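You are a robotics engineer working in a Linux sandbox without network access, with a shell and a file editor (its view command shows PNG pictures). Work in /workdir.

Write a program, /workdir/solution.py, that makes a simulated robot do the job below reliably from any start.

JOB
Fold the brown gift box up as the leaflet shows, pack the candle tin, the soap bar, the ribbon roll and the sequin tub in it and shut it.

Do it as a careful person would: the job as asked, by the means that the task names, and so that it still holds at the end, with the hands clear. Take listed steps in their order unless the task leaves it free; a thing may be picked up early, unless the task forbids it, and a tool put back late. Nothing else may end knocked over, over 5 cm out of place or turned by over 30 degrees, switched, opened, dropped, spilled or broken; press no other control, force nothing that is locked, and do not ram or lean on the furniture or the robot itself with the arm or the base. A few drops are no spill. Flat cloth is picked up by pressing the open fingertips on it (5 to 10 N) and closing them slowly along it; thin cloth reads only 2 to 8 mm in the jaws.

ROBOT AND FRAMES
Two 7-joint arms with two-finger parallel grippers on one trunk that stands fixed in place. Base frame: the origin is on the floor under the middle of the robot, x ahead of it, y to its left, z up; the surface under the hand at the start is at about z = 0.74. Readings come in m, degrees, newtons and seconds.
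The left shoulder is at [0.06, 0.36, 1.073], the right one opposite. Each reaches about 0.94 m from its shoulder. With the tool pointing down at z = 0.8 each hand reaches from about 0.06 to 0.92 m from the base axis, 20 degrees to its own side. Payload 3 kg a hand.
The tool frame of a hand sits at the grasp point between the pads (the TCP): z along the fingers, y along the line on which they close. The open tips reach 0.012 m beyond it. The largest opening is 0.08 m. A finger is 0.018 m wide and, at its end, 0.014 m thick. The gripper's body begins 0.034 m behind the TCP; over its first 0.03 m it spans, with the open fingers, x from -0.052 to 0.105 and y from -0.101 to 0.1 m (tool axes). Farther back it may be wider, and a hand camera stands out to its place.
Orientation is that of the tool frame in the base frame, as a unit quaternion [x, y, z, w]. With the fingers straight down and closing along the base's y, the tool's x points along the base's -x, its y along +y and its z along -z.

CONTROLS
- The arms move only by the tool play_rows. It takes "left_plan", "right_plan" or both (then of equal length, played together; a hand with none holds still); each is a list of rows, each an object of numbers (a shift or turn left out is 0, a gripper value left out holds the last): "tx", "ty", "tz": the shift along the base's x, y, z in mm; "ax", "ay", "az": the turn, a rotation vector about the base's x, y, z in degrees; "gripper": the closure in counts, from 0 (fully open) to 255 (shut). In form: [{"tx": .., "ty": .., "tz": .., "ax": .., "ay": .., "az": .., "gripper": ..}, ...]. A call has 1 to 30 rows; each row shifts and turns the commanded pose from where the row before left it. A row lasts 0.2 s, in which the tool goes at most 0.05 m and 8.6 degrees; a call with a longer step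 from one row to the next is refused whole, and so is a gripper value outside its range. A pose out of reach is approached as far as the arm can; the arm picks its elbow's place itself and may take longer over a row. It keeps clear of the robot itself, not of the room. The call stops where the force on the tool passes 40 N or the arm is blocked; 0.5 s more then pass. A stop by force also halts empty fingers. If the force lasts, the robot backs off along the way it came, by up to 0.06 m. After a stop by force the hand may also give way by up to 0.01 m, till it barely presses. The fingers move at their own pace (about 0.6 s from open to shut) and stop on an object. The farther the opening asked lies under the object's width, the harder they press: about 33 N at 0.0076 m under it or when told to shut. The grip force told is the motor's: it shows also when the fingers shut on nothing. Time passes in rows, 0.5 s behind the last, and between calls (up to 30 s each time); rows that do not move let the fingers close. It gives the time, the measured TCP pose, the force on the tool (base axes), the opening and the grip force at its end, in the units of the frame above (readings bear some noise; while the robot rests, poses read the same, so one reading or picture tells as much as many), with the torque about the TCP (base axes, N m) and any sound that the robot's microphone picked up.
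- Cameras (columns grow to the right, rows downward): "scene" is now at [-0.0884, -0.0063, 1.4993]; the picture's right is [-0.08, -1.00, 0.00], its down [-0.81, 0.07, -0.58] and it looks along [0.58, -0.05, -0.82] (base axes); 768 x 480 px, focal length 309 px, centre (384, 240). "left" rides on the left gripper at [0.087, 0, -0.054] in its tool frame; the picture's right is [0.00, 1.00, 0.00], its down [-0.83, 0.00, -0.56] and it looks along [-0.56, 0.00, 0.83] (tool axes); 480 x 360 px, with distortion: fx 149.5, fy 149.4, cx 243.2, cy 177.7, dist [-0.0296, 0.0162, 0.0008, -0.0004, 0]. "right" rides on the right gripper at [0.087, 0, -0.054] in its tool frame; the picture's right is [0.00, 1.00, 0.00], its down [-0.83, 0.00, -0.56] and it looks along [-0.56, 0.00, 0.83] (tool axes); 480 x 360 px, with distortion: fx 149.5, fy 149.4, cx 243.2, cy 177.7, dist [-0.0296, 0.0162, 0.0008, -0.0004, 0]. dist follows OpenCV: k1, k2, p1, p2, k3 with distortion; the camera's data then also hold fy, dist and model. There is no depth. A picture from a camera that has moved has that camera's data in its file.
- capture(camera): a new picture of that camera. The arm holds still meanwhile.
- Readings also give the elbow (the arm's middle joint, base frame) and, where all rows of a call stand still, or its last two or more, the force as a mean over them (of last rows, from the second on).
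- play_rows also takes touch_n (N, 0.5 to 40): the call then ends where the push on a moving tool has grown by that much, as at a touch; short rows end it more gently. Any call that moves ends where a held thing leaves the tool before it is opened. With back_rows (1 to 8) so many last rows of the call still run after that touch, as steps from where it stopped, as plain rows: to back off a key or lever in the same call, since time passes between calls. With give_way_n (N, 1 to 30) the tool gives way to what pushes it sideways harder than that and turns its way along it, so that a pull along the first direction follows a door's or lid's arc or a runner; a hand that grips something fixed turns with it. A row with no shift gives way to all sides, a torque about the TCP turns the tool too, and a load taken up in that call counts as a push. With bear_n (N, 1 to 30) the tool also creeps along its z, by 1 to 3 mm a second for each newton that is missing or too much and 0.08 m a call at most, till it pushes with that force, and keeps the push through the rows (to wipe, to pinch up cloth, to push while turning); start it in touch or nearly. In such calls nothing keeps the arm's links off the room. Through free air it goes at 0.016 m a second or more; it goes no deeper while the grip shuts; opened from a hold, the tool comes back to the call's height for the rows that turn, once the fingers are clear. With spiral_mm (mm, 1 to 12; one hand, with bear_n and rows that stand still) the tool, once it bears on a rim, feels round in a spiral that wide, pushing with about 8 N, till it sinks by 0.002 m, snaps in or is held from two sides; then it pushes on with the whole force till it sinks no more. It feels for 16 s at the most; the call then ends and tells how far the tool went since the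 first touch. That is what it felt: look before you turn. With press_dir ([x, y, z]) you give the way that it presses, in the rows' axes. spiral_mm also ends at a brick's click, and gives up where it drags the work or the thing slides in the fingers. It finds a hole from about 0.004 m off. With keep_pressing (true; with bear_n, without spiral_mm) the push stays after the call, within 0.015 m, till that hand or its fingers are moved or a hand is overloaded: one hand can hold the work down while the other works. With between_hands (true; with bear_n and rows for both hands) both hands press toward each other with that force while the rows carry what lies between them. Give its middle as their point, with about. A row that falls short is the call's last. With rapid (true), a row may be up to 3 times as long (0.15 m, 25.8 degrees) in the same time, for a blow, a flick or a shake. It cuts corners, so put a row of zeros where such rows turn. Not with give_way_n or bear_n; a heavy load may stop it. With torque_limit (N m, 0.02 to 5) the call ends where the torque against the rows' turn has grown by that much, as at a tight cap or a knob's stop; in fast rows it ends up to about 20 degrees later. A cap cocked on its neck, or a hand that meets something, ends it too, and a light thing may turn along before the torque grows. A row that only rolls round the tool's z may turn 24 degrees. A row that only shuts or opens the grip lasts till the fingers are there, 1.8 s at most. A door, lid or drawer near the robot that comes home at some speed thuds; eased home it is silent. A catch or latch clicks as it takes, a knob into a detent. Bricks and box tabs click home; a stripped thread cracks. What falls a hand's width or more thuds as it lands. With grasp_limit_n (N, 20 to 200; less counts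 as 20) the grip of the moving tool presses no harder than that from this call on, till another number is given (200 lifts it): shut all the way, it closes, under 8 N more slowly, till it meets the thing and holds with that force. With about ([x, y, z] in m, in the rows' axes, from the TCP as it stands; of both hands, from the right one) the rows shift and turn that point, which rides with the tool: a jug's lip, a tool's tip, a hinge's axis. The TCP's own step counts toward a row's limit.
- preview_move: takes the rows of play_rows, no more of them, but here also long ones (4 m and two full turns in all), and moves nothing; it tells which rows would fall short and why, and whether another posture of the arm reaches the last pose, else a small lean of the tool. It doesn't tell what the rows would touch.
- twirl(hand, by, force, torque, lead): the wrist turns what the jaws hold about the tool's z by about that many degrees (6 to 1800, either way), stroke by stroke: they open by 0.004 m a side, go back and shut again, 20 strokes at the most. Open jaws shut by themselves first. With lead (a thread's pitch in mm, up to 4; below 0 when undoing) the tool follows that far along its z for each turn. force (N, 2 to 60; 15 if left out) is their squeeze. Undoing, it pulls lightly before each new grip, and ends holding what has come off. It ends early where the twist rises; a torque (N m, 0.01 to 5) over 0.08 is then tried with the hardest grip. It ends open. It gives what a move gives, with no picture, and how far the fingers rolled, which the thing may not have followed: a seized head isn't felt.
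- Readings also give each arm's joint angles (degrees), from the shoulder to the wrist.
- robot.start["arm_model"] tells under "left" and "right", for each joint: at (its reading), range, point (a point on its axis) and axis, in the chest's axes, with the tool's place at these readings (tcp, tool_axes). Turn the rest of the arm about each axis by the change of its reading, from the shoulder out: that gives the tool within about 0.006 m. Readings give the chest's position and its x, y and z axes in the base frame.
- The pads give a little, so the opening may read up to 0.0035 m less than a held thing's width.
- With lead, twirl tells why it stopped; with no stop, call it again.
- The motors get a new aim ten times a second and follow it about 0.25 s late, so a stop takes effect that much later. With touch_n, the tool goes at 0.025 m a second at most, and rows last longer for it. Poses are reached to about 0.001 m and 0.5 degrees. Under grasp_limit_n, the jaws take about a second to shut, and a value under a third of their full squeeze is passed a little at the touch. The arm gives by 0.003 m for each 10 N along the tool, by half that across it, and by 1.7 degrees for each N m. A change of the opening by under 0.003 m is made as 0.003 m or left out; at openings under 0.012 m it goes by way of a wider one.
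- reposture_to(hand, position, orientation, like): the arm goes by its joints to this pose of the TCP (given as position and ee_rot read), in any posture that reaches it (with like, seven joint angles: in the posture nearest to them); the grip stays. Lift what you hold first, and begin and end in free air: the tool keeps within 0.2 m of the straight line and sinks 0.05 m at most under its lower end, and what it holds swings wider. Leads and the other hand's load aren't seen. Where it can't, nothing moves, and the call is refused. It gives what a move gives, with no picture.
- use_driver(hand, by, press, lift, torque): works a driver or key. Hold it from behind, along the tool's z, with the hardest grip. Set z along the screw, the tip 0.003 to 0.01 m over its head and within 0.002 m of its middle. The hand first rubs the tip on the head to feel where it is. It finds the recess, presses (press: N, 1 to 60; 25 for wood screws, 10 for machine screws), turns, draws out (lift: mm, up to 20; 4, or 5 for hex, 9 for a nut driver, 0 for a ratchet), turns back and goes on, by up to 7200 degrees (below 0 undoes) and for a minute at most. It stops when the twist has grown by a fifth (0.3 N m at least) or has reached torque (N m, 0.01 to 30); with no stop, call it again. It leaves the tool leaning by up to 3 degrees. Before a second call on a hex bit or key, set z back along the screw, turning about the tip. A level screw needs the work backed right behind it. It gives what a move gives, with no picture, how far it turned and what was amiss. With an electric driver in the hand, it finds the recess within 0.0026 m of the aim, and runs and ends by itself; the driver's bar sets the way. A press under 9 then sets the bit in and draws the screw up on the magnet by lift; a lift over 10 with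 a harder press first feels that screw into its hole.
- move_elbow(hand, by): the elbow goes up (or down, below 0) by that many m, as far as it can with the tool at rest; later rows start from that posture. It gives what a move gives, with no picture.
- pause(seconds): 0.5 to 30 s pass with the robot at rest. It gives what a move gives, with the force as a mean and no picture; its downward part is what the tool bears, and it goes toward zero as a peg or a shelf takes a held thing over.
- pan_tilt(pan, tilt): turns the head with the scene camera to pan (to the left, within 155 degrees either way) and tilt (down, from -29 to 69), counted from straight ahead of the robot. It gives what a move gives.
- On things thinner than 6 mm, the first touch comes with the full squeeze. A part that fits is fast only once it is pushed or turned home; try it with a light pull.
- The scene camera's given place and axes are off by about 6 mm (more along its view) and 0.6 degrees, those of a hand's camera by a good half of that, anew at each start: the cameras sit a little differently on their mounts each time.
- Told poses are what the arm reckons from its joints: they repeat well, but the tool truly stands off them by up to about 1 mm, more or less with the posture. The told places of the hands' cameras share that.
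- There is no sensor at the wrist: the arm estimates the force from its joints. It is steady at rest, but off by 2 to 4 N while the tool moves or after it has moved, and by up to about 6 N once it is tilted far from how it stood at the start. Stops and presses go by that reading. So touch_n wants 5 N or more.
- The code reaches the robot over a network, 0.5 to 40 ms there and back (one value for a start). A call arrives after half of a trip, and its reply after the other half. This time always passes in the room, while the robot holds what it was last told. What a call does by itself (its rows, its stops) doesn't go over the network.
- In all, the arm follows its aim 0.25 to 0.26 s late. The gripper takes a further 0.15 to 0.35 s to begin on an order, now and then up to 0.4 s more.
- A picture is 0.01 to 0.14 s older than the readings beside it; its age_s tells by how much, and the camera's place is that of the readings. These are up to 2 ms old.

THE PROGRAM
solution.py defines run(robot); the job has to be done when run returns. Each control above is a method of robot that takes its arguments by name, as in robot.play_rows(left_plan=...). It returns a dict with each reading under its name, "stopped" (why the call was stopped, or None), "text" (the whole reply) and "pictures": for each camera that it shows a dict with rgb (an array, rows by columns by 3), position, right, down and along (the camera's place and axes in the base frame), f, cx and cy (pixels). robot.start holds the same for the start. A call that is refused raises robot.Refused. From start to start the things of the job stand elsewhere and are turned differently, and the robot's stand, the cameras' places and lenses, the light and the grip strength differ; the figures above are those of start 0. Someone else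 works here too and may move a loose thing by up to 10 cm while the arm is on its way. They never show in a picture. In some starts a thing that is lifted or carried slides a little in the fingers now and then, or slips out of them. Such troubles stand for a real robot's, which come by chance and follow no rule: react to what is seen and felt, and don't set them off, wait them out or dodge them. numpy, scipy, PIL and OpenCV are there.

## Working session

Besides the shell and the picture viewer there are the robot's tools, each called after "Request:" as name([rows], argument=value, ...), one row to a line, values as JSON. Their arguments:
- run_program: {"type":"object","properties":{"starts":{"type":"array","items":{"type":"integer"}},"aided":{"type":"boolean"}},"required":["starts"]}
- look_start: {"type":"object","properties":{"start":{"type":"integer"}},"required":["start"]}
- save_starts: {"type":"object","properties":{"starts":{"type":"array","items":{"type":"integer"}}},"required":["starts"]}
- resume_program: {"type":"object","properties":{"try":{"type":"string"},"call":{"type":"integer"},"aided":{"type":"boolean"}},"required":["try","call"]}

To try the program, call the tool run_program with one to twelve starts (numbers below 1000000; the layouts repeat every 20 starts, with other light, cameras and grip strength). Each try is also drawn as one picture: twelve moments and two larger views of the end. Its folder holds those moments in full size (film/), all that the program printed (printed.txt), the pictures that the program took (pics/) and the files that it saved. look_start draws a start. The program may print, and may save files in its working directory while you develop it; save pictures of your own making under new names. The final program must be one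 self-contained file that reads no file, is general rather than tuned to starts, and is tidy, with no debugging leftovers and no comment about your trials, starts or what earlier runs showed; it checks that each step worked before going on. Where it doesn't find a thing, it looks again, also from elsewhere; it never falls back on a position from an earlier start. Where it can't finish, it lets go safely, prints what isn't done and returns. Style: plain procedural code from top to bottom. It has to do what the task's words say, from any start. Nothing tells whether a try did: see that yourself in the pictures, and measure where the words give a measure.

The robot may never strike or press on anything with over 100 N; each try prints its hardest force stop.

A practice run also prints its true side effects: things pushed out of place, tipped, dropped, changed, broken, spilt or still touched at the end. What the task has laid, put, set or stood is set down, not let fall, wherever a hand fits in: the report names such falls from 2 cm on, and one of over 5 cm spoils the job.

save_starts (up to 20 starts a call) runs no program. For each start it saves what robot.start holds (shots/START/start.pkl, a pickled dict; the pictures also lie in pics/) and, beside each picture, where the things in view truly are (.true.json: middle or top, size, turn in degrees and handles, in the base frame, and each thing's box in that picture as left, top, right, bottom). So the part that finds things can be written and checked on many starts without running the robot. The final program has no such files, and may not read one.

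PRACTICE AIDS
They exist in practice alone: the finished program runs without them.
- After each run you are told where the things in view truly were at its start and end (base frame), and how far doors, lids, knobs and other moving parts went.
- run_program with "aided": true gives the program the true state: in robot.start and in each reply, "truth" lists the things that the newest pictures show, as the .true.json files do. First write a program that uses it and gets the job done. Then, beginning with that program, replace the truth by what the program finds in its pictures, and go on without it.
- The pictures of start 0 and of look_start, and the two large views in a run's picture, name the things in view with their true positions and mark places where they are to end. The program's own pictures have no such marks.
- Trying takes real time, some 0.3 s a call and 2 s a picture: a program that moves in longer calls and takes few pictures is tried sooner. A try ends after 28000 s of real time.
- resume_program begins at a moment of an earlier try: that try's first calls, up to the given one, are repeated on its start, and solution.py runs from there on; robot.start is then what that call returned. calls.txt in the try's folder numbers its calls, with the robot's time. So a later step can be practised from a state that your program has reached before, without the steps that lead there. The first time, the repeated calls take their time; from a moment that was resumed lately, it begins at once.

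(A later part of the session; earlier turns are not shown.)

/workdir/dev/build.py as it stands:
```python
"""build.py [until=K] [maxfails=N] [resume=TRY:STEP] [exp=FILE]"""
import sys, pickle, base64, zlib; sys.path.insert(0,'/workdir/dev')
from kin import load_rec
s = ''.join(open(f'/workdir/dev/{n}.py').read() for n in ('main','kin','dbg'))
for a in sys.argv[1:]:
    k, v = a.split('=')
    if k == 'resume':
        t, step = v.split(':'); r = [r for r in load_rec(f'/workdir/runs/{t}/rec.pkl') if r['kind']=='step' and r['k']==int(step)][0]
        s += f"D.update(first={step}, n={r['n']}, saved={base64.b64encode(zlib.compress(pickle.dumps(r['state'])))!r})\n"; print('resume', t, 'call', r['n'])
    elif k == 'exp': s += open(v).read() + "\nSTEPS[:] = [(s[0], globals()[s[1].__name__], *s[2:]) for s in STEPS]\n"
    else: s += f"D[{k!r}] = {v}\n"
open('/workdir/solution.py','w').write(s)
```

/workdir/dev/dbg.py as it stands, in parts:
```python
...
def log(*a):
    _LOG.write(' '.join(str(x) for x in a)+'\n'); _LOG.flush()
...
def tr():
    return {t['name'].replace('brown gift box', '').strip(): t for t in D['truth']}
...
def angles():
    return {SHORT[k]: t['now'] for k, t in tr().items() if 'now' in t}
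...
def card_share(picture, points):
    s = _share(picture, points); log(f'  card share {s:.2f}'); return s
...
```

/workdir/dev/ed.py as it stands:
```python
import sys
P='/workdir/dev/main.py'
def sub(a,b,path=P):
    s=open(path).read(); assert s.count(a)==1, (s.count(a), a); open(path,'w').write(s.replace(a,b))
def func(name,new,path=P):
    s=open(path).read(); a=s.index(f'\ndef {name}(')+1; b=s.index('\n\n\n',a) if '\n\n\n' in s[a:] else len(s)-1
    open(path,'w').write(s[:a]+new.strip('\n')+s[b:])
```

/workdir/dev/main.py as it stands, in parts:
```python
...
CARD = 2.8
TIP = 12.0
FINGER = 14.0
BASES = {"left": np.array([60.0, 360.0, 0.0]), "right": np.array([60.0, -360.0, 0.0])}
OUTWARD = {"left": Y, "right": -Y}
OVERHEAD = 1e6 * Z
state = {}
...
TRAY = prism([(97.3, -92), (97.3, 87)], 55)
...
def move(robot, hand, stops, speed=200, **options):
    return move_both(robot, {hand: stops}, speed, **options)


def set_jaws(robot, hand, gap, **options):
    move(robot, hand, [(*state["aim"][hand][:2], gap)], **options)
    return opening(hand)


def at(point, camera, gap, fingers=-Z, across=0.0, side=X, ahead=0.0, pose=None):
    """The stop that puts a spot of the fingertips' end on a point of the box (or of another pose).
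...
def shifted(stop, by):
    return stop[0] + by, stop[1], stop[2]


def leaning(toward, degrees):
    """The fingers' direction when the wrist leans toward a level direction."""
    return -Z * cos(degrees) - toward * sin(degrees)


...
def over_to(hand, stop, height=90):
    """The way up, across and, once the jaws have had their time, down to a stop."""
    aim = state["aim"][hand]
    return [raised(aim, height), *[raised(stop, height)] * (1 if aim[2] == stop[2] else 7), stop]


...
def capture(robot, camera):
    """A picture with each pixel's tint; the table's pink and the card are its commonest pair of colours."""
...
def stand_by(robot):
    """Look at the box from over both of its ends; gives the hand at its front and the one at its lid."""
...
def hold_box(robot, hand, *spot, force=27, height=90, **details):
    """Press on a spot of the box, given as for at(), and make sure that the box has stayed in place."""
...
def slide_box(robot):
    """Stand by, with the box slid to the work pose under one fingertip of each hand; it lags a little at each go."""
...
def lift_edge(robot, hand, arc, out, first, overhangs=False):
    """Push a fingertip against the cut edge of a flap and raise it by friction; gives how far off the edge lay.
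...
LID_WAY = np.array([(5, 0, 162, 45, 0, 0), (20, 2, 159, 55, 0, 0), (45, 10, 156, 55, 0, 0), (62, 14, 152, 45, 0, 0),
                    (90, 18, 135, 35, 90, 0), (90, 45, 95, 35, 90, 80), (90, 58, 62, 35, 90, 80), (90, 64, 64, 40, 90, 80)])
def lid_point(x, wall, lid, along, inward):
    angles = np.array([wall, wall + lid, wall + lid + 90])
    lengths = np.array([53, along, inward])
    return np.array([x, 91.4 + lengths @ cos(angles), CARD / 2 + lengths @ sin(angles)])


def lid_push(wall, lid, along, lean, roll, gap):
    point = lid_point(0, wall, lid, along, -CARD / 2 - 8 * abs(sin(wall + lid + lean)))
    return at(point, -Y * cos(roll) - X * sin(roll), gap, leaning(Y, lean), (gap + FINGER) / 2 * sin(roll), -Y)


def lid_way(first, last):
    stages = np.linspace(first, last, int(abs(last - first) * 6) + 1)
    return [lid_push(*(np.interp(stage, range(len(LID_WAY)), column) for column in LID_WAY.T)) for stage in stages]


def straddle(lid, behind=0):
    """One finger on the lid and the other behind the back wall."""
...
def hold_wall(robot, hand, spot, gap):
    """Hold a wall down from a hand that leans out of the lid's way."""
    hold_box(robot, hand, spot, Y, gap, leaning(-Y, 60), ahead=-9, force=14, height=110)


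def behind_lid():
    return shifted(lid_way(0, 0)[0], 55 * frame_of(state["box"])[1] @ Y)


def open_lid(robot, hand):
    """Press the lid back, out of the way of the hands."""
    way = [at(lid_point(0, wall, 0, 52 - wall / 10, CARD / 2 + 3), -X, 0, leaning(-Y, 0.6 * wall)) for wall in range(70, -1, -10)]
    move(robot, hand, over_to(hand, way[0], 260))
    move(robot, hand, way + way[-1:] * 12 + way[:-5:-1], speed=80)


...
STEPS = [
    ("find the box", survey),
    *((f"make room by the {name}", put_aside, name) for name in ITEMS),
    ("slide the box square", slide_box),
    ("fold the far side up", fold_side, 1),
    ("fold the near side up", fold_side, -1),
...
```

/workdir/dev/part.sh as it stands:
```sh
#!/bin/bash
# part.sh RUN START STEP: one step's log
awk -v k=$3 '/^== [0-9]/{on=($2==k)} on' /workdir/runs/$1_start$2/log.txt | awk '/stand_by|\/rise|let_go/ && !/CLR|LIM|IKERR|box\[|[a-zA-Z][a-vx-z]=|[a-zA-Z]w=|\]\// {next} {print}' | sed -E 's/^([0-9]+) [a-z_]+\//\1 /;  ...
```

```bash
cd /workdir && dev/py - <<'E'
from ed import *
sub('''def lid_way(first, last):
    stages = np.linspace(first, last, int(abs(last - first) * 6) + 1)
    return [lid_push(*(np.interp(stage, range(len(LID_WAY)), column) for column in LID_WAY.T)) for stage in stages]
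''','''def lid_way(first, last):
    """A part of that way; it lies farther out while the flap is flat."""
    way = LID_WAY + [0, 0, 0 if state["flap folded"] else FLAP, 0, 0, 0]
    stages = np.linspace(first, last, int(abs(last - first) * 6) + 1)
    return [lid_push(*(np.interp(stage, range(len(way)), column) for column in way.T)) for stage in stages]
''')
sub('''FINGER = 14.0
''','''FINGER = 14.0
FLAP = 45.5
''')
E
cat > /tmp/e.py <<'E'

def fold_near_wing(robot):
    state["flap folded"] = False
    front, back = slide_box(robot)
    hold_wall(robot, front, (0, -91.5, 55), 70)
    state["bodies"] = {"tray": TRAY}
    arc = [at(lid_point(0, 0, a, 219, -CARD / 2), -X, 0, leaning(-Y, 2), -FINGER, Y) for a in range(0, 37)]
    lift_edge(robot, back, arc, Y, 7)
    move(robot, back, [shifted(state["aim"][back], 80 * OUTWARD[back])])
    move(robot, back, over_to(back, behind_lid(), 200))
    move(robot, back, lid_way(0, 0) * 3, speed=100)
    for k in np.arange(0, 4.5, 0.5):
        move(robot, back, lid_way(k, k + 0.5), speed=100)
        capture(robot, front); log('  ', {a: v for a, v in angles().items() if a in ('bw', 'lid', 'flap')})
    move(robot, back, lid_way(4.5, 0.5) + [behind_lid()], speed=100)
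    open_lid(robot, back)
    stand_by(robot)
    capture(robot, "scene")
    log(angles())
    return True
E
python3 dev/build.py resume=083_start117:11 until=11 exp=/tmp/e.py
```

```text
resume 083_start117 call 264
```

Request:
resume_program(try="083_start117", call=264, aided=true)

```text
start 117: the program ran to its end; ended at 606 s after 66 calls; force stops 0; side effects: none; picture: runs/088_start117/film.png
truly, at the start (base frame, m): brown gift box middle [0.442, 0.016, 0.741], turned -3.0 degrees; candle tin middle [0.344, -0.355, 0.753], turned 4.0 degrees; brown gift box inside top [0.442, 0.017, 0.743], turned -3.0 degrees; soap bar middle [0.635, -0.272, 0.752], turned 105.0 degrees; ribbon roll middle [0.364, 0.415, 0.75], turned 76.0 degrees; sequin tub middle [0.593, 0.411, 0.752], turned 85.0 degrees; brown gift box inner wall middle [0.433, -0.162, 0.741], turned to -0.0 degrees (shut 90.0, open 0.0); brown gift box right front ear middle [0.559, -0.108, 0.741], turned to -0.0 degrees (shut 90.0, open 0.0); brown gift box wall top middle [0.435, -0.132, 0.741], turned to -0.0 degrees (shut 90.0, open 0.0); brown gift box right lid wing middle [0.566, 0.245, 0.741], turned to 0.0 degrees (shut 90.0, open 0.0); brown gift box lid middle [0.453, 0.247, 0.741], turned to 0.0 degrees (shut 90.0, open 0.0); brown gift box front wall middle [0.436, -0.102, 0.741], turned to -0.0 degrees (shut 90.0, open 0.0); brown gift box lid flap middle [0.458, 0.355, 0.741], turned to 0.0 degrees (shut 90.0, open 0.0); brown gift box back wall middle [0.447, 0.134, 0.741], turned to -0.0 degrees (shut 90.0, open 0.0); brown gift box right back ear middle [0.57, 0.127, 0.741], turned to 0.0 degrees (shut 90.0, open 0.0); brown gift box left lid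 wing middle [0.34, 0.256, 0.741], turned to 0.0 degrees (shut 90.0, open 0.0)
truly, at the end (base frame, m): brown gift box middle [0.354, -0.026, 0.742], turned -1.0 degrees; candle tin middle [0.344, -0.355, 0.753], turned 4.0 degrees; brown gift box inside top [0.354, -0.025, 0.743], turned -1.0 degrees; soap bar middle [0.637, -0.359, 0.752], turned 90.0 degrees; ribbon roll middle [0.368, 0.511, 0.75], turned 75.0 degrees; sequin tub middle [0.593, 0.511, 0.752], turned 85.0 degrees; brown gift box wall top middle [0.352, -0.115, 0.794], turned to 90.9 degrees (shut 90.0, open 0.0); brown gift box front wall middle [0.352, -0.118, 0.768], turned to 89.5 degrees (shut 90.0, open 0.0); brown gift box inner wall middle [0.352, -0.111, 0.768], turned to 88.3 degrees (shut 90.0, open 0.0); brown gift box lid flap middle [0.36, 0.313, 0.742], turned to -0.0 degrees (shut 90.0, open 0.0); brown gift box lid middle [0.358, 0.205, 0.742], turned to 0.0 degrees (shut 90.0, open 0.0); brown gift box right lid wing middle [0.471, 0.206, 0.742], turned to 0.1 degrees (shut 90.0, open 0.0); brown gift box right side middle [0.45, -0.028, 0.768], turned to 90.0 degrees (shut 90.0, open 0.0); brown gift box left side middle [0.258, -0.025, 0.768], turned to 90.4 degrees (shut 90.0, open 0.0); brown gift box left lid wing middle [0.245, 0.21, 0.742], turned to 0.1 degrees (shut 90.0, open 0.0); brown gift box back wall middle [0.356, 0.092, 0.742], turned to -0.0 degrees (shut 90.0, open 0.0)
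truly, parts that move: brown gift box inner wall turns from 90 (shut) to 0 (open) degrees: -0 at the start, -0 to 89.1 on the way, 88.3 at the end; brown gift box right front ear turns from 90 (shut) to 0 (open) degrees: -0 at the start, -0 to 89.6 on the way, 89.6 at the end; brown gift box wall top turns from 90 (shut) to 0 (open) degrees: -0 at the start, -0 to 90.9 on the way, 90.9 at the end; brown gift box right lid wing turns from 90 (shut) to 0 (open) degrees: 0 at the start, 0 to 0.1 on the way, 0.1 at the end; brown gift box lid turns from 90 (shut) to 0 (open) degrees: 0 at the start, 0 to 0.1 on the way, 0 at the end; brown gift box front wall turns from 90 (shut) to 0 (open) degrees: -0 at the start, -0 to 89.7 on the way, 89.5 at the end; brown gift box lid flap turns from 90 (shut) to 0 (open) degrees: 0 at the start, 0 to 0 on the way, -0 at the end; brown gift box back wall turns from 90 (shut) to 0 (open) degrees: -0 at the start, -0.1 to -0 on the way, -0 at the end
```

```bash
cd /workdir && dev/part.sh 088 117 11 | tail -n +9
```

```text
275 hold_box r [-1.3 -97.1 69.5] F[1.8 -2.1 13.6] w=70.1
  track1 moved 0.3 pose [355.4 -1.3 -1.0] err [0.7 -0.5 0.1]
277 lift_edge l [-0.3 384.2 18.6] F[-0.7 1.6 1.2] w=0.0 LIM 5 l4
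278 lift_edge l [-0.3 384.4 12.9] F[-1.9 1.8 9.3] w=0.0 LIM 6 l4
279 lift_edge l [-1.0 374.7 12.7] F[-1.9 7.8 6.3] w=0.0 LIM 5 l4
280 lift_edge l [-0.9 370.2 12.6] F[-0.8 7.9 -0.4] w=0.0 box[-1.0 -4.7 -0.2] LIM 6 l4
281 lift_edge l [-0.5 364.1 12.7] F[-0.0 2.6 0.8] w=0.0 (hold F[1.9 -1.8 5.6]) box[-1.2 -11.4 -0.1] LIM 6 l4
282 lift_edge l [-0.5 358.4 12.8] F[-2.0 5.1 6.9] w=0.0 box[-1.2 -17.4 -0.1] LIM 6 l4
283 lift_edge l [-0.4 356.9 12.9] F[0.6 1.6 1.0] w=0.0 LIM 5 l4
284 lift_edge l [-1.0 350.6 35.3] F[-1.0 1.8 0.4] w=0.0 box[-1.0 -23.7 -0.2] LIM 5 l4
285 lift_edge l [-1.1 361.3 15.6] F[0.2 1.6 -0.4] w=0.0 LIM 5 l4
286 lift_edge l [-0.9 361.6 12.9] F[-1.1 0.8 3.0] w=0.0 LIM 5 l4
287 lift_edge l [-0.4 373.2 12.9] F[0.9 0.5 1.3] w=0.0 LIM 5 l4
288 lift_edge l [-0.2 367.0 12.9] F[-4.8 4.9 14.5] w=0.0 LIM 6 l4
289 lift_edge l [-0.7 361.7 12.8] F[-1.7 5.1 5.0] w=0.0 LIM 5 l4
290 lift_edge l [-0.2 356.4 12.8] F[-2.7 4.0 10.3] w=0.0 LIM 5 l4
291 lift_edge l [-0.2 356.4 12.8] F[-1.0 3.2 3.3] w=0.0 LIM 5 l4
292 lift_edge l [0.0 325.8 118.9] F[0.1 2.1 0.4] w=0.0 LIM 5 l4
293 lift_edge l [-0.0 313.1 141.2] F[-0.2 0.8 -1.0] w=0.0 LIM 5 l4
294 fold_near_wing l [-1.8 392.5 141.5] F[-0.0 2.0 0.3] w=0.0 LIM 5 l4
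295 fold_near_wing l [-0.9 414.8 25.0] F[0.2 1.4 1.1] w=0.0 LIM 6 l4
296 fold_near_wing l [-0.5 359.8 25.3] F[-0.6 2.7 0.0] w=0.0
297 fold_near_wing l [-0.4 354.3 60.2] F[0.8 0.9 -0.6] w=0.0
   {'flap': -0.0, 'lid': 0.0}
299 fold_near_wing l [-0.9 344.2 94.7] F[0.2 2.1 0.2] w=0.0
   {'flap': -0.0, 'lid': 0.0}
301 fold_near_wing l [-1.2 310.7 155.7] F[0.4 2.2 -0.6] w=0.0
   {'flap': -0.0, 'lid': 0.0, 'bw': -0.0}
303 fold_near_wing l [-1.2 261.8 206.0] F[0.4 2.2 0.3] w=0.0
   {'bw': -0.0, 'flap': -0.0, 'lid': 0.0}
305 fold_near_wing l [-0.2 222.7 229.6] F[0.1 1.3 0.4] w=0.0
   {'bw': -0.0, 'lid': 0.0, 'flap': -0.0}
307 fold_near_wing l [-0.5 181.0 245.9] F[-0.1 2.8 0.5] w=0.0
   {'bw': -0.0, 'lid': 0.0}
309 fold_near_wing l [-3.5 115.5 248.8] F[0.5 2.6 -0.1] w=0.0
   {'bw': -0.0, 'lid': 0.0}
311 fold_near_wing l [-0.8 54.0 233.8] F[0.2 2.3 0.9] w=0.0
   {'bw': -0.0, 'lid': 0.0}
313 fold_near_wing l [-1.4 40.0 187.9] F[0.6 1.8 0.5] w=40.0
   {'bw': -0.0, 'lid': 0.0}
315 fold_near_wing l [-0.7 296.3 173.9] F[0.6 1.5 1.3] w=0.0
316 fold_near_wing l [-0.5 415.4 25.0] F[0.2 2.2 0.5] w=0.0
317 open_lid l [-0.5 113.5 104.4] F[0.1 2.0 -0.1] w=0.0
318 open_lid l [-0.8 192.4 35.9] F[-0.0 2.1 -0.8] w=0.0
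319 open_lid l [-0.5 174.9 68.3] F[0.2 1.7 0.5] w=0.0
320 stand_by l [17.8 370.9 162.9] F[-1.1 1.8 0.0] w=80.0 LIM 6 l4
322 stand_by l [19.3 301.0 162.9] F[-0.3 3.4 0.4] w=80.0 r [-0.7 -169.7 143.0] F[1.3 0.7 -0.9] w=80.0 LIM 5 l4
  track2 moved 25.4 pose [354.8 -26.6 -1.2] err [0.8 -0.3 -0.1] in=88
{'top': 90.9, 'fw': 89.5, 'in': 88.3, 'flap': -0.0, 'lid': 0.0, 'Rw': 0.1, 'Rs': 90.0, 'Ls': 90.4, 'Lw': 0.1, 'bw': -0.0}
== end {'top': 90.9, 'fw': 89.5, 'in': 88.3, 'flap': -0.0, 'lid': 0.0, 'Rw': 0.1, 'Rs': 90.0, 'Ls': 90.4, 'Lw': 0.1, 'bw': -0.0}
```

```bash
cd /workdir && cat > /tmp/e.py <<'E'

def fold_near_wing(robot):
    state["flap folded"] = False
    front, back = slide_box(robot)
    hold_box(robot, front, (0, 124, CARD), -X, 0)
    state["bodies"] = {"tray": TRAY}
    arc = [at(lid_point(0, 0, a, 219, -CARD / 2), -X, 0, leaning(-Y, 2), -FINGER, Y) for a in range(0, 30)]
    lift_edge(robot, back, arc, Y, 7)
    move(robot, back, [state["aim"][back]] * 10 + [shifted(state["aim"][back], 80 * OUTWARD[back])])
    hold_wall(robot, front, (0, -91.5, 55), 70)
    move(robot, back, over_to(back, behind_lid(), 200))
    move(robot, back, lid_way(0, 0) * 3, speed=100)
    for k in np.arange(0, 4.5, 0.5):
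        move(robot, back, lid_way(k, k + 0.5), speed=100)
        capture(robot, front); log('  ', {a: v for a, v in angles().items() if a in ('bw', 'lid', 'flap')})
    move(robot, back, lid_way(4.5, 0.5) + [behind_lid()], speed=100)
    open_lid(robot, back)
    stand_by(robot)
    capture(robot, "scene")
    log(angles())
    return True
E
python3 dev/build.py resume=083_start117:11 until=11 exp=/tmp/e.py
```

```text
resume 083_start117 call 264
```

Request:
resume_program(try="083_start117", call=264, aided=true)

```text
start 117: the program ran to its end; ended at 570 s after 49 calls; force stops 1, the hardest at 45 N; side effects: fair box flap is still touched; picture: runs/089_start117/film.png
truly, at the start (base frame, m): brown gift box middle [0.442, 0.016, 0.741], turned -3.0 degrees; candle tin middle [0.344, -0.355, 0.753], turned 4.0 degrees; brown gift box inside top [0.442, 0.017, 0.743], turned -3.0 degrees; soap bar middle [0.635, -0.272, 0.752], turned 105.0 degrees; ribbon roll middle [0.364, 0.415, 0.75], turned 76.0 degrees; sequin tub middle [0.593, 0.411, 0.752], turned 85.0 degrees; brown gift box inner wall middle [0.433, -0.162, 0.741], turned to -0.0 degrees (shut 90.0, open 0.0); brown gift box right front ear middle [0.559, -0.108, 0.741], turned to -0.0 degrees (shut 90.0, open 0.0); brown gift box wall top middle [0.435, -0.132, 0.741], turned to -0.0 degrees (shut 90.0, open 0.0); brown gift box right lid wing middle [0.566, 0.245, 0.741], turned to 0.0 degrees (shut 90.0, open 0.0); brown gift box lid middle [0.453, 0.247, 0.741], turned to 0.0 degrees (shut 90.0, open 0.0); brown gift box front wall middle [0.436, -0.102, 0.741], turned to -0.0 degrees (shut 90.0, open 0.0); brown gift box lid flap middle [0.458, 0.355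, 0.741], turned to 0.0 degrees (shut 90.0, open 0.0); brown gift box back wall middle [0.447, 0.134, 0.741], turned to -0.0 degrees (shut 90.0, open 0.0); brown gift box right back ear middle [0.57, 0.127, 0.741], turned to 0.0 degrees (shut 90.0, open 0.0); brown gift box left lid wing middle [0.34, 0.256, 0.741], turned to 0.0 degrees (shut 90.0, open 0.0)
truly, at the end (base frame, m): brown gift box middle [0.335, -0.109, 0.81], turned -9.0 degrees; candle tin middle [0.344, -0.355, 0.753], turned 4.0 degrees; brown gift box inside top [0.335, -0.109, 0.812], turned -9.0 degrees; soap bar middle [0.637, -0.359, 0.752], turned 90.0 degrees; ribbon roll middle [0.368, 0.511, 0.75], turned 75.0 degrees; sequin tub middle [0.593, 0.511, 0.752], turned 85.0 degrees; brown gift box right back ear middle [0.399, -0.064, 0.894], turned to 90.0 degrees (shut 90.0, open 0.0); brown gift box lid middle [0.335, 0.049, 0.974], turned to 17.0 degrees (shut 90.0, open 0.0); brown gift box lid flap middle [0.331, 0.11, 1.062], turned to -17.0 degrees (shut 90.0, open 0.0); brown gift box right side middle [0.425, -0.139, 0.845], turned to 89.2 degrees (shut 90.0, open 0.0); brown gift box back wall middle [0.339, -0.016, 0.882], turned to 5.6 degrees (shut 90.0, open 0.0); brown gift box left back ear middle [0.267, -0.043, 0.873], turned to 89.1 degrees (shut 90.0, open 0.0); brown gift box right lid wing middle [0.445, 0.033, 0.994], turned to 0.1 degrees (shut 90.0, open 0.0); brown gift box left side middle [0.236, -0.11, 0.817], turned to 90.4 degrees (shut 90.0, open 0.0); brown gift box inner wall middle [0.327, -0.193, 0.78], turned to 88.9 degrees (shut 90.0, open 0.0); brown gift box wall top middle [0.321, -0.211, 0.799], turned to 90.3 degrees (shut 90.0, open 0.0)
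truly, parts that move: brown gift box inner wall turns from 90 (shut) to 0 (open) degrees: -0 at the start, -0 to 89.1 on the way, 88.9 at the end; brown gift box right front ear turns from 90 (shut) to 0 (open) degrees: -0 at the start, -0 to 89.6 on the way, 89.6 at the end; brown gift box wall top turns from 90 (shut) to 0 (open) degrees: -0 at the start, -0 to 90.3 on the way, 90.3 at the end; brown gift box right lid wing turns from 90 (shut) to 0 (open) degrees: 0 at the start, 0 to 0.1 on the way, 0.1 at the end; brown gift box lid turns from 90 (shut) to 0 (open) degrees: 0 at the start, 0 to 31.7 on the way, 17 at the end; brown gift box front wall turns from 90 (shut) to 0 (open) degrees: -0 at the start, -0 to 89.5 on the way, 89.5 at the end; brown gift box lid flap turns from 90 (shut) to 0 (open) degrees: 0 at the start, -37.1 to 3.5 on the way, -17 at the end; brown gift box back wall turns from 90 (shut) to 0 (open) degrees: -0 at the start, -0.1 to 15.8 on the way, 5.6 at the end
```

```bash
cd /workdir && dev/part.sh 089 117 11 | tail -n +6 | sed 's/ LIM [5-7] [lr]4//'
```

```text
272 hold r [-0.6 124.1 23.3] F[1.7 1.1 -0.4] w=0.0
273 hold r [-0.7 123.2 15.2] F[1.6 -1.2 18.9] w=0.0
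274 hold_box r [-0.7 123.2 15.1] F[2.4 -0.5 24.8] w=0.0
  track1 moved 0.9 pose [354.3 -1.0 -1.2] err [0.0 -0.4 -0.0]
276 lift_edge l [-0.4 386.0 18.7] F[0.7 2.7 0.5] w=0.0
277 lift_edge l [-0.5 385.2 12.7] F[-1.3 2.4 10.5] w=0.0
278 lift_edge l [-0.4 375.8 12.7] F[-0.8 8.0 4.2] w=0.0
279 lift_edge l [-0.8 374.8 12.9] F[1.2 18.0 4.4] w=0.0
280 lift_edge l [-0.5 372.5 35.4] F[-1.2 15.7 1.2] w=0.0 lid=6 box[-0.8 -1.0 -0.0]
281 lift_edge l [-0.8 380.3 14.9] F[-0.5 3.2 0.6] w=0.0 lid=0
282 lift_edge l [-1.4 380.1 12.9] F[-4.2 1.9 8.3] w=0.0
283 lift_edge l [-0.5 374.5 12.6] F[-0.3 3.1 3.1] w=0.0
284 lift_edge l [-0.6 373.6 12.8] F[-1.4 18.8 5.6] w=0.0
285 lift_edge l [0.1 345.6 119.1] F[1.3 5.8 1.2] w=0.0 (hold F[1.5 -5.3 26.3]) flap=4 lid=28
286 lift_edge l [0.1 345.6 119.1] F[1.5 5.7 1.0] w=0.0
287 fold_near_wing l [-2.5 424.1 118.8] F[0.4 2.2 0.3] w=0.0 flap=1 lid=6
288 hold r [-0.5 -97.0 77.0] F[2.2 -2.4 2.7] w=70.1
289 hold r [-0.3 -97.9 69.6] F[3.1 -2.6 21.0] w=70.1
290 hold_box r [0.1 -97.1 69.8] F[2.6 -2.9 11.1] w=70.1
  spot box1 False
292 fold_near_wing l [0.1 416.1 25.0] F[-0.7 1.8 0.8] w=0.0
293 fold_near_wing l [0.2 361.5 24.8] F[0.1 1.6 -0.4] w=0.0 lid=8 box[-1.4 -6.4 0.2]
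294 fold_near_wing l [-0.5 356.1 60.0] F[-0.2 1.6 -0.3] w=0.0 lid=14
   {'flap': 1.0, 'lid': 13.8}
296 fold_near_wing l [-0.4 345.3 94.1] F[1.4 2.4 0.2] w=0.0 (hold F[2.4 -1.9 4.1]) lid=18
   {'flap': 1.0, 'lid': 17.7}
298 fold_near_wing l [-0.2 311.8 155.2] F[0.4 2.8 -0.4] w=0.0 box[-2.3 -23.4 -0.1] tilt=10
   {'flap': 1.0, 'lid': 17.2}
300 fold_near_wing l [0.1 262.4 206.1] F[1.1 3.0 -0.1] w=0.0 bw=4 box[-2.7 -53.2 0.2] tilt=18
   {'flap': 1.0, 'lid': 16.6, 'bw': 4.1}
302 fold_near_wing l [-0.3 224.1 230.1] F[0.0 2.8 -0.1] w=0.0 box[-2.5 -55.5 -0.0] tilt=23
   {'flap': 1.0, 'lid': 18.1, 'bw': 5.1}
304 fold_near_wing l [-0.1 182.4 247.2] F[0.4 3.3 0.6] w=0.0 bw=8 lid=24 tilt=24
   {'flap': 0.9, 'lid': 24.2, 'bw': 8.5}
306 fold_near_wing l [1.6 121.2 248.9] F[3.2 3.8 2.4] w=0.0 bw=15 flap=-35 lid=32 box[-5.4 -64.1 -4.3] tilt=31
  !! ['stopped in row 11 (right hand): the force on the tool passed its limit at 45 N 
== TROUBLE a hand met something
307 set_jaws l [1.1 121.7 248.8] F[2.4 3.3 3.2] w=40.0 (hold F[-1.9 -6.5 8.0]) flap=-37 tilt=32
308 rise l [1.1 121.7 248.8] F[2.4 3.4 3.2] w=40.0 tilt=32
309 set_jaws r [-5.1 -105.9 78.2] F[1.4 -4.1 4.0] w=80.0 flap=-35 box[-5.4 -65.1 -5.3] tilt=31
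310 rise r [-3.2 -103.0 128.7] F[1.7 -1.2 0.8] w=80.0 bw=6 flap=-17 lid=17 box[-21.6 -112.3 -6.6] tilt=38
== end {'Rbe': 90.0, 'lid': 17.0, 'flap': -17.0, 'Rs': 89.2, 'bw': 5.6, 'Lbe': 89.1, 'Rw': 0.1, 'Ls': 90.4, 'in': 88.9, 'top': 90.3}
```

```bash
cd /workdir && python3 - <<'E'
s=open('/tmp/e.py').read()
s=s.replace('''    move(robot, back, [state["aim"][back]] * 10 + [shifted(state["aim"][back], 80 * OUTWARD[back])])
    hold_wall(robot, front, (0, -91.5, 55), 70)
''','''    move(robot, back, [state["aim"][back]] * 10)
    stand_by(robot)
    sx = 1 if state["box"][0] < 520 else -1
    hold_wall(robot, front, (sx * 96.5, -52, 52.5), 0)
''').replace('range(0, 30)','range(0, 34)').replace('(0, 124, CARD)','(0, 120, CARD)')
open('/tmp/e.py','w').write(s)
E
python3 dev/build.py resume=083_start117:11 until=11 exp=/tmp/e.py
```

```text
resume 083_start117 call 264
```

Request:
resume_program(try="083_start117", call=264, aided=true)

```text
start 117: the program ran to its end; ended at 590 s after 62 calls; force stops 1, the hardest at 65 N; side effects: fair box flap is still touched; picture: runs/090_start117/film.png
truly, at the start (base frame, m): brown gift box middle [0.442, 0.016, 0.741], turned -3.0 degrees; candle tin middle [0.344, -0.355, 0.753], turned 4.0 degrees; brown gift box inside top [0.442, 0.017, 0.743], turned -3.0 degrees; soap bar middle [0.635, -0.272, 0.752], turned 105.0 degrees; ribbon roll middle [0.364, 0.415, 0.75], turned 76.0 degrees; sequin tub middle [0.593, 0.411, 0.752], turned 85.0 degrees; brown gift box inner wall middle [0.433, -0.162, 0.741], turned to -0.0 degrees (shut 90.0, open 0.0); brown gift box right front ear middle [0.559, -0.108, 0.741], turned to -0.0 degrees (shut 90.0, open 0.0); brown gift box wall top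 middle [0.435, -0.132, 0.741], turned to -0.0 degrees (shut 90.0, open 0.0); brown gift box right lid wing middle [0.566, 0.245, 0.741], turned to 0.0 degrees (shut 90.0, open 0.0); brown gift box lid middle [0.453, 0.247, 0.741], turned to 0.0 degrees (shut 90.0, open 0.0); brown gift box front wall middle [0.436, -0.102, 0.741], turned to -0.0 degrees (shut 90.0, open 0.0); brown gift box lid flap middle [0.458, 0.355, 0.741], turned to 0.0 degrees (shut 90.0, open 0.0); brown gift box back wall middle [0.447, 0.134, 0.741], turned to -0.0 degrees (shut 90.0, open 0.0); brown gift box right back ear middle [0.57, 0.127, 0.741], turned to 0.0 degrees (shut 90.0, open 0.0); brown gift box left lid wing middle [0.34, 0.256, 0.741], turned to 0.0 degrees (shut 90.0, open 0.0)
truly, at the end (base frame, m): brown gift box middle [0.353, -0.005, 0.742], turned -1.0 degrees; candle tin middle [0.344, -0.355, 0.753], turned 4.0 degrees; brown gift box inside top [0.353, -0.003, 0.743], turned -1.0 degrees; ribbon roll middle [0.368, 0.511, 0.75], turned 75.0 degrees; sequin tub middle [0.593, 0.511, 0.752], turned 85.0 degrees; brown gift box lid flap middle [0.356, 0.128, 0.925], turned to 62.8 degrees (shut 90.0, open 0.0); brown gift box right front ear middle [0.419, -0.095, 0.768], turned to 89.6 degrees (shut 90.0, open 0.0); brown gift box right side middle [0.45, -0.007, 0.768], turned to 89.9 degrees (shut 90.0, open 0.0); brown gift box wall top middle [0.352, -0.093, 0.795], turned to 90.1 degrees (shut 90.0, open 0.0); brown gift box inner wall middle [0.352, -0.089, 0.768], turned to 89.1 degrees (shut 90.0, open 0.0); brown gift box front wall middle [0.351, -0.097, 0.768], turned to 89.5 degrees (shut 90.0, open 0.0); brown gift box lid middle [0.356, 0.143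, 0.828], turned to 87.7 degrees (shut 90.0, open 0.0); brown gift box right back ear middle [0.422, 0.082, 0.768], turned to 90.1 degrees (shut 90.0, open 0.0); brown gift box right lid wing middle [0.469, 0.141, 0.832], turned to 0.1 degrees (shut 90.0, open 0.0); brown gift box left lid wing middle [0.244, 0.146, 0.832], turned to 0.1 degrees (shut 90.0, open 0.0); brown gift box left back ear middle [0.288, 0.085, 0.768], turned to 89.3 degrees (shut 90.0, open 0.0)
truly, parts that move: brown gift box inner wall turns from 90 (shut) to 0 (open) degrees: -0 at the start, -0 to 89.1 on the way, 89.1 at the end; brown gift box right front ear turns from 90 (shut) to 0 (open) degrees: -0 at the start, -0 to 89.6 on the way, 89.6 at the end; brown gift box wall top turns from 90 (shut) to 0 (open) degrees: -0 at the start, -0 to 90.1 on the way, 90.1 at the end; brown gift box right lid wing turns from 90 (shut) to 0 (open) degrees: 0 at the start, 0 to 0.1 on the way, 0.1 at the end; brown gift box lid turns from 90 (shut) to 0 (open) degrees: 0 at the start, 0 to 93.6 on the way, 87.7 at the end; brown gift box front wall turns from 90 (shut) to 0 (open) degrees: -0 at the start, -0 to 89.5 on the way, 89.5 at the end; brown gift box lid flap turns from 90 (shut) to 0 (open) degrees: 0 at the start, 0 to 62.8 on the way, 62.8 at the end; brown gift box back wall turns from 90 (shut) to 0 (open) degrees: -0 at the start, -0.1 to -0 on the way, -0 at the end
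```

```bash
cd /workdir && dev/part.sh 090 117 11 | tail -n +18 | sed 's/ LIM [5-7] [lr]4//'
```

```text
284 lift_edge l [-0.6 372.8 13.0] F[-2.5 20.4 4.8] w=0.0
285 lift_edge l [0.1 344.0 119.2] F[0.3 7.4 2.2] w=0.0 flap=4 lid=29
286 lift_edge l [0.3 336.4 131.9] F[0.1 7.1 1.8] w=0.0 lid=33
287 fold_near_wing l [0.3 336.4 132.0] F[-0.1 7.0 1.9] w=0.0
288 stand_by l [18.5 369.9 162.6] F[0.3 1.9 0.4] w=80.0 flap=1 lid=8
289 stand_by r [1.3 -240.1 142.6] F[2.6 0.9 -0.3] w=79.7
290 stand_by l [20.4 300.0 162.1] F[-0.2 1.1 -0.1] w=80.0 r [0.5 -170.0 142.6] F[1.5 0.2 -1.5] w=79.7
  track2 moved 3.2 pose [354.8 -4.1 -1.3] err [0.4 -0.6 -0.3] lid=8
295 hold r [97.9 -57.2 110.7] F[0.0 -2.2 2.5] w=0.0
296 hold r [97.6 -57.8 75.3] F[1.0 -2.1 1.6] w=0.0
297 hold r [96.8 -58.3 67.9] F[1.8 -1.9 16.5] w=0.0
298 hold_box r [96.8 -58.3 67.9] F[2.0 -2.0 16.7] w=0.0
  track1 moved 1.9 pose [355.6 -4.8 -0.9] err [1.2 -1.3 -0.1] lid=8
300 fold_near_wing l [-0.8 415.0 200.0] F[1.2 1.8 0.1] w=0.0
301 fold_near_wing l [-0.7 414.6 24.4] F[-1.2 2.7 1.1] w=0.0
302 fold_near_wing l [-1.7 360.0 24.9] F[0.5 2.0 0.5] w=0.0 lid=10 box[-0.5 -1.2 0.4]
303 fold_near_wing l [-1.3 354.9 60.2] F[0.8 1.3 -0.1] w=0.0 lid=16
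   {'flap': 0.9, 'lid': 16.3}
305 fold_near_wing l [-1.8 344.2 94.4] F[0.5 3.0 -0.3] w=0.0 lid=21
   {'flap': 0.9, 'lid': 21.0}
307 fold_near_wing l [-1.2 310.4 155.9] F[0.6 3.5 -0.7] w=0.0 lid=31
   {'flap': 1.1, 'lid': 31.0}
309 fold_near_wing l [-1.4 261.6 205.8] F[0.8 2.8 0.7] w=0.0 lid=46
   {'flap': 2.0, 'lid': 46.3}
311 fold_near_wing l [-1.5 222.7 229.3] F[0.4 2.5 -1.1] w=0.0 lid=53
   {'flap': 2.0, 'lid': 52.6}
313 fold_near_wing l [-1.5 180.7 246.5] F[0.9 2.4 -0.5] w=0.0 lid=61
   {'flap': 2.0, 'lid': 60.6}
315 fold_near_wing l [-3.7 115.2 249.1] F[-0.2 2.2 0.9] w=0.0 lid=81
   {'flap': 2.0, 'lid': 80.9}
317 fold_near_wing l [-0.8 53.6 233.8] F[0.2 2.4 0.3] w=0.0 flap=3 lid=87
   {'flap': 2.7, 'lid': 86.9}
319 fold_near_wing l [-0.7 41.1 197.6] F[-2.2 1.5 3.8] w=39.4 (hold F[1.6 -2.3 4.1]) flap=51 lid=94
  !! ['stopped in row 4 (left hand): the force on the tool passed its limit at 65 N 
== TROUBLE a hand met something
320 set_jaws l [0.5 41.3 202.1] F[-0.8 2.0 15.8] w=75.8 flap=62 lid=88
== end {'flap': 62.8, 'Rfe': 89.6, 'Rs': 89.9, 'top': 90.1, 'in': 89.1, 'fw': 89.5, 'lid': 87.7, 'Rbe': 90.1, 'Rw': 0.1, 'Lw': 0.1, 'Lbe': 89.3, 'Lfe': 89.6}
```

```bash
cd /workdir && cat > /tmp/e.py <<'E'

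def raise_back_wall(robot):
    def on_side(tilt, gap):
        turn = Rotation.from_rotvec(-tilt * X, degrees=True)
        return at(91.4 * Y + turn.apply((sx * 96.5, -146, 36)), -Y, gap, leaning(-Y, 20 - tilt))

    state["flap folded"] = False
    front, back = slide_box(robot)
    sx = 1 if state["box"][0] < 520 else -1
    move(robot, back, [shifted(state["aim"][back], 70 * OUTWARD[back])])
    move(robot, front, over_to(front, on_side(0, 30)))
    if not 1.5 < set_jaws(robot, front, 0, grasp_limit_n=20) < 6:
        return False
    state["bodies"] = {"tray": TRAY}
    move(robot, front, [on_side(tilt, 0) for tilt in [*range(5, 56, 5), *[55] * 10]], speed=100)
    capture(robot, "scene")
    move(robot, front, [on_side(tilt, 0) for tilt in range(50, -1, -5)], speed=100)
    set_jaws(robot, front, 30, grasp_limit_n=200)
    stand_by(robot)
    hold_wall(robot, front, (sx * 96.5, -52, 52.5), 0)
    move(robot, back, over_to(back, behind_lid(), 200))
    move(robot, back, lid_way(0, 0) * 3, speed=100)
    for k in np.arange(0, 4, 0.5):
        move(robot, back, lid_way(k, k + 0.5), speed=100)
        capture(robot, front); capture(robot, "scene"); log('  ', {a: v for a, v in angles().items() if a in ('bw', 'lid', 'flap')}, tr()['lid']['pivot'])
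    card_share(capture(robot, front), [lid_point(x, 90, 18, 45, 0) for x in range(-80, 81, 10)])
    move(robot, back, lid_way(4, 0.5) + [behind_lid()], speed=100)
    open_lid(robot, back)
    stand_by(robot)
    capture(robot, "scene")
    log(angles(), tr()['lid']['pivot'])
    return True
STEPS.insert(11, STEPS.pop(14))
E
python3 dev/build.py resume=083_start117:11 until=14 exp=/tmp/e.py
```

```text
resume 083_start117 call 264
```

Request:
resume_program(try="083_start117", call=264, aided=true)

```text
start 117: the program ran to its end; ended at 553 s after 35 calls; force stops 1, the hardest at 62 N; side effects: none; picture: runs/091_start117/film.png
truly, at the start (base frame, m): brown gift box middle [0.442, 0.016, 0.741], turned -3.0 degrees; candle tin middle [0.344, -0.355, 0.753], turned 4.0 degrees; brown gift box inside top [0.442, 0.017, 0.743], turned -3.0 degrees; soap bar middle [0.635, -0.272, 0.752], turned 105.0 degrees; ribbon roll middle [0.364, 0.415, 0.75], turned 76.0 degrees; sequin tub middle [0.593, 0.411, 0.752], turned 85.0 degrees; brown gift box inner wall middle [0.433, -0.162, 0.741], turned to -0.0 degrees (shut 90.0, open 0.0); brown gift box right front ear middle [0.559, -0.108, 0.741], turned to -0.0 degrees (shut 90.0, open 0.0); brown gift box wall top middle [0.435, -0.132, 0.741], turned to -0.0 degrees (shut 90.0, open 0.0); brown gift box right lid wing middle [0.566, 0.245, 0.741], turned to 0.0 degrees (shut 90.0, open 0.0); brown gift box lid middle [0.453, 0.247, 0.741], turned to 0.0 degrees (shut 90.0, open 0.0); brown gift box front wall middle [0.436, -0.102, 0.741], turned to -0.0 degrees (shut 90.0, open 0.0); brown gift box lid flap middle [0.458, 0.355, 0.741], turned to 0.0 degrees (shut 90.0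, open 0.0); brown gift box back wall middle [0.447, 0.134, 0.741], turned to -0.0 degrees (shut 90.0, open 0.0); brown gift box right back ear middle [0.57, 0.127, 0.741], turned to 0.0 degrees (shut 90.0, open 0.0); brown gift box left lid wing middle [0.34, 0.256, 0.741], turned to 0.0 degrees (shut 90.0, open 0.0)
truly, at the end (base frame, m): brown gift box middle [0.356, 0.016, 0.741], turned -1.0 degrees; candle tin middle [0.344, -0.355, 0.753], turned 4.0 degrees; brown gift box inside top [0.356, 0.018, 0.743], turned -1.0 degrees; ribbon roll middle [0.368, 0.511, 0.75], turned 75.0 degrees; sequin tub middle [0.593, 0.511, 0.752], turned 85.0 degrees; brown gift box right side middle [0.452, 0.015, 0.768], turned to 90.4 degrees (shut 90.0, open 0.0); brown gift box wall top middle [0.355, -0.072, 0.795], turned to 90.1 degrees (shut 90.0, open 0.0); brown gift box inner wall middle [0.355, -0.068, 0.768], turned to 89.1 degrees (shut 90.0, open 0.0); brown gift box front wall middle [0.355, -0.075, 0.768], turned to 89.5 degrees (shut 90.0, open 0.0); brown gift box lid flap middle [0.362, 0.356, 0.742], turned to 0.6 degrees (shut 90.0, open 0.0); brown gift box right back ear middle [0.425, 0.103, 0.768], turned to 90.0 degrees (shut 90.0, open 0.0); brown gift box lid middle [0.36, 0.248, 0.742], turned to -0.9 degrees (shut 90.0, open 0.0); brown gift box left side middle [0.26, 0.018, 0.768], turned to 90.4 degrees (shut 90.0, open 0.0); brown gift box back wall middle [0.358, 0.135, 0.742], turned to 0.7 degrees (shut 90.0, open 0.0); brown gift box left back ear middle [0.291, 0.106, 0.768], turned to 88.6 degrees (shut 90.0, open 0.0); brown gift box right lid wing middle [0.473, 0.249, 0.742], turned to 0.2 degrees (shut 90.0, open 0.0)
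truly, parts that move: brown gift box inner wall turns from 90 (shut) to 0 (open) degrees: -0 at the start, -0 to 89.1 on the way, 89.1 at the end; brown gift box right front ear turns from 90 (shut) to 0 (open) degrees: -0 at the start, -0 to 89.6 on the way, 89.6 at the end; brown gift box wall top turns from 90 (shut) to 0 (open) degrees: -0 at the start, -0 to 90.1 on the way, 90.1 at the end; brown gift box right lid wing turns from 90 (shut) to 0 (open) degrees: 0 at the start, 0 to 0.2 on the way, 0.2 at the end; brown gift box lid turns from 90 (shut) to 0 (open) degrees: 0 at the start, -1.7 to 13.1 on the way, -0.9 at the end; brown gift box front wall turns from 90 (shut) to 0 (open) degrees: -0 at the start, -0 to 89.5 on the way, 89.5 at the end; brown gift box lid flap turns from 90 (shut) to 0 (open) degrees: 0 at the start, 0 to 2.2 on the way, 0.6 at the end; brown gift box back wall turns from 90 (shut) to 0 (open) degrees: -0 at the start, -0.1 to 15.9 on the way, 0.7 at the end
```

```bash
cd /workdir && dev/part.sh 091 117 11 | tail -n +5 | sed 's/ LIM [5-7] [lr]4//'; dev/brief.sh 091
```

```text
  track2 moved 1.2 pose [355.2 -1.3 -1.1] err [0.6 -0.8 0.0]
272 raise_back_wall l [18.8 370.5 162.2] F[-0.8 0.5 0.7] w=79.7
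273 raise_back_wall r [96.8 -58.5 47.4] F[1.1 -0.5 0.9] w=30.4
274 set_jaws r [96.8 -58.6 47.0] F[1.1 -0.6 1.1] w=2.9
275 raise_back_wall r [96.3 44.4 150.2] F[2.2 1.5 -0.7] w=2.9 bw=16 flap=2 lid=13 box[1.2 70.2 0.1] tilt=33
277 raise_back_wall r [97.0 -55.6 53.6] F[-1.6 6.6 17.6] w=2.9 lid=-2 box[1.1 17.3 0.2] tilt=18
278 set_jaws r [96.9 -55.7 53.4] F[0.2 -0.8 0.6] w=29.8 bw=1 flap=1
279 stand_by l [18.7 370.4 160.8] F[-0.1 2.0 0.9] w=79.7
280 stand_by r [1.0 -239.3 141.6] F[1.9 0.9 -0.2] w=79.7
281 stand_by l [19.6 299.3 161.3] F[0.1 1.9 -0.1] w=79.7 r [0.6 -170.1 141.7] F[2.8 0.9 -0.3] w=79.7
  track2 moved 17.4 pose [356.5 15.7 -1.3] err [0.1 -0.8 -0.3]
286 hold r [95.2 -58.0 110.6] F[0.6 -2.6 1.6] w=0.0
287 hold r [95.5 -59.3 75.4] F[1.2 -1.4 1.9] w=0.0
288 hold r [95.3 -59.3 67.7] F[2.2 -1.4 17.0] w=0.0
289 hold_box r [95.4 -59.0 67.8] F[2.2 -1.4 14.3] w=0.0
  track1 moved 1.6 pose [357.2 15.3 -0.9] err [0.8 -1.3 0.1]
291 raise_back_wall l [-0.3 415.1 200.3] F[0.1 1.1 0.4] w=0.0
292 raise_back_wall l [0.1 413.8 24.8] F[0.6 1.2 1.1] w=9.9 (hold F[1.9 -1.5 5.0])
  !! ['stopped in row 7 (left hand): the force on the tool passed its limit at 62 N 
== TROUBLE a hand met something
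== end {'Rs': 90.4, 'top': 90.1, 'fw': 89.5, 'flap': 0.6, 'Rbe': 90.0, 'lid': -0.9, 'Ls': 90.4, 'bw': 0.7, 'Lbe': 88.6, 'Rw': 0.2, 'Lw': 0.1, 'in': 89.1}
## 091_start117
== 11 raise_back_wall
   track2 moved 17.4 pose [356.5 15.7 -1.3] err [0.1 -0.8 -0.3]
   292 raise_back_wall t=548 l [0.1 413.8 24.8] F[0.6 1.2 1.1] w=9.9 (hold F[1.9 -1.5 5.0]) | l[-16 21 -11 150 57 53 8]
   !! ['stopped in row 7 (left hand): the force on the tool passed its limit at 62 N (the readings are from after the stop); the commanded pose is now
   == TROUBLE a hand met something
== end {Rs: 90.4, top: 90.1, fw: 89.5, flap: 0.6, Rbe: 90.0, lid: -0.9, Ls: 90.4, bw: 0.7, Lbe: 88.6, Rw: 0.2, Lw: 0.1, in: 89.1} shares CLR {}
```

```bash
cd /workdir && cp dev/old/v084.py dev/main.py && cat > /tmp/e.py <<'E'

def lid_way(first, last, farther=0):
    stages = np.linspace(first, last, int(abs(last - first) * 6) + 1)
    columns = (LID_WAY + [0, 0, farther, 0, 0, 0]).T
    return [lid_push(*(np.interp(stage, range(len(LID_WAY)), column) for column in columns)) for stage in stages]

def raise_back_wall(robot):
    def on_front(tilt, gap):
        turn = Rotation.from_rotvec(-tilt * X, degrees=True)
        return at(91.4 * Y + turn.apply((0, -180, 34)), -X, gap, leaning(Y, tilt))

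    front, back = slide_box(robot)
    sx = 1 if state["box"][0] < 520 else -1
    move(robot, back, [shifted(state["aim"][back], 100 * OUTWARD[back])])
    move(robot, front, over_to(front, on_front(0, 40)))
    if not 6 < set_jaws(robot, front, 0, grasp_limit_n=20) < 12:
        return False
    state["bodies"] = {"tray": TRAY}
    move(robot, front, [on_front(tilt, 0) for tilt in [*range(5, 51, 5), *[50] * 10]], speed=100)
    capture(robot, "scene")
    move(robot, front, [on_front(tilt, 0) for tilt in range(45, -1, -5)], speed=100)
    set_jaws(robot, front, 40, grasp_limit_n=200)
    stand_by(robot)
    hold_wall(robot, front, (sx * 96.5, -52, 52.5), 0)
    capture(robot, "scene"); log(angles(), tr()['lid']['pivot'])
    return True
STEPS.insert(11, STEPS.pop(14))
E
python3 dev/build.py resume=083_start117:11 until=11 exp=/tmp/e.py
```

```text
resume 083_start117 call 264
```

```bash
cd /workdir && python3 - <<'E'
s=open('/tmp/e.py').read()
s=s.replace('''    return True
''','''    way = lid_way(0.5, 4, 45)
    behind = shifted(way[0], 55 * OUTWARD[back])
    move(robot, back, over_to(back, behind, 200))
    for k in range(0, len(way), 4):
        move(robot, back, way[k:k + 4], speed=100)
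        capture(robot, front); capture(robot, "scene"); log('  ', {a: v for a, v in angles().items() if a in ('bw', 'lid', 'flap')}, tr()['lid']['pivot'])
    card_share(capture(robot, front), [lid_point(x, 90, 18, 45, 0) for x in range(-80, 81, 10)])
    move(robot, back, way[::-1] + [behind], speed=100)
    open_lid(robot, back)
    stand_by(robot)
    capture(robot, "scene")
    log(angles(), tr()['lid']['pivot'])
    return True
''')
open('/tmp/e.py','w').write(s)
E
python3 dev/build.py resume=083_start117:11 until=14 exp=/tmp/e.py
```

```text
resume 083_start117 call 264
```

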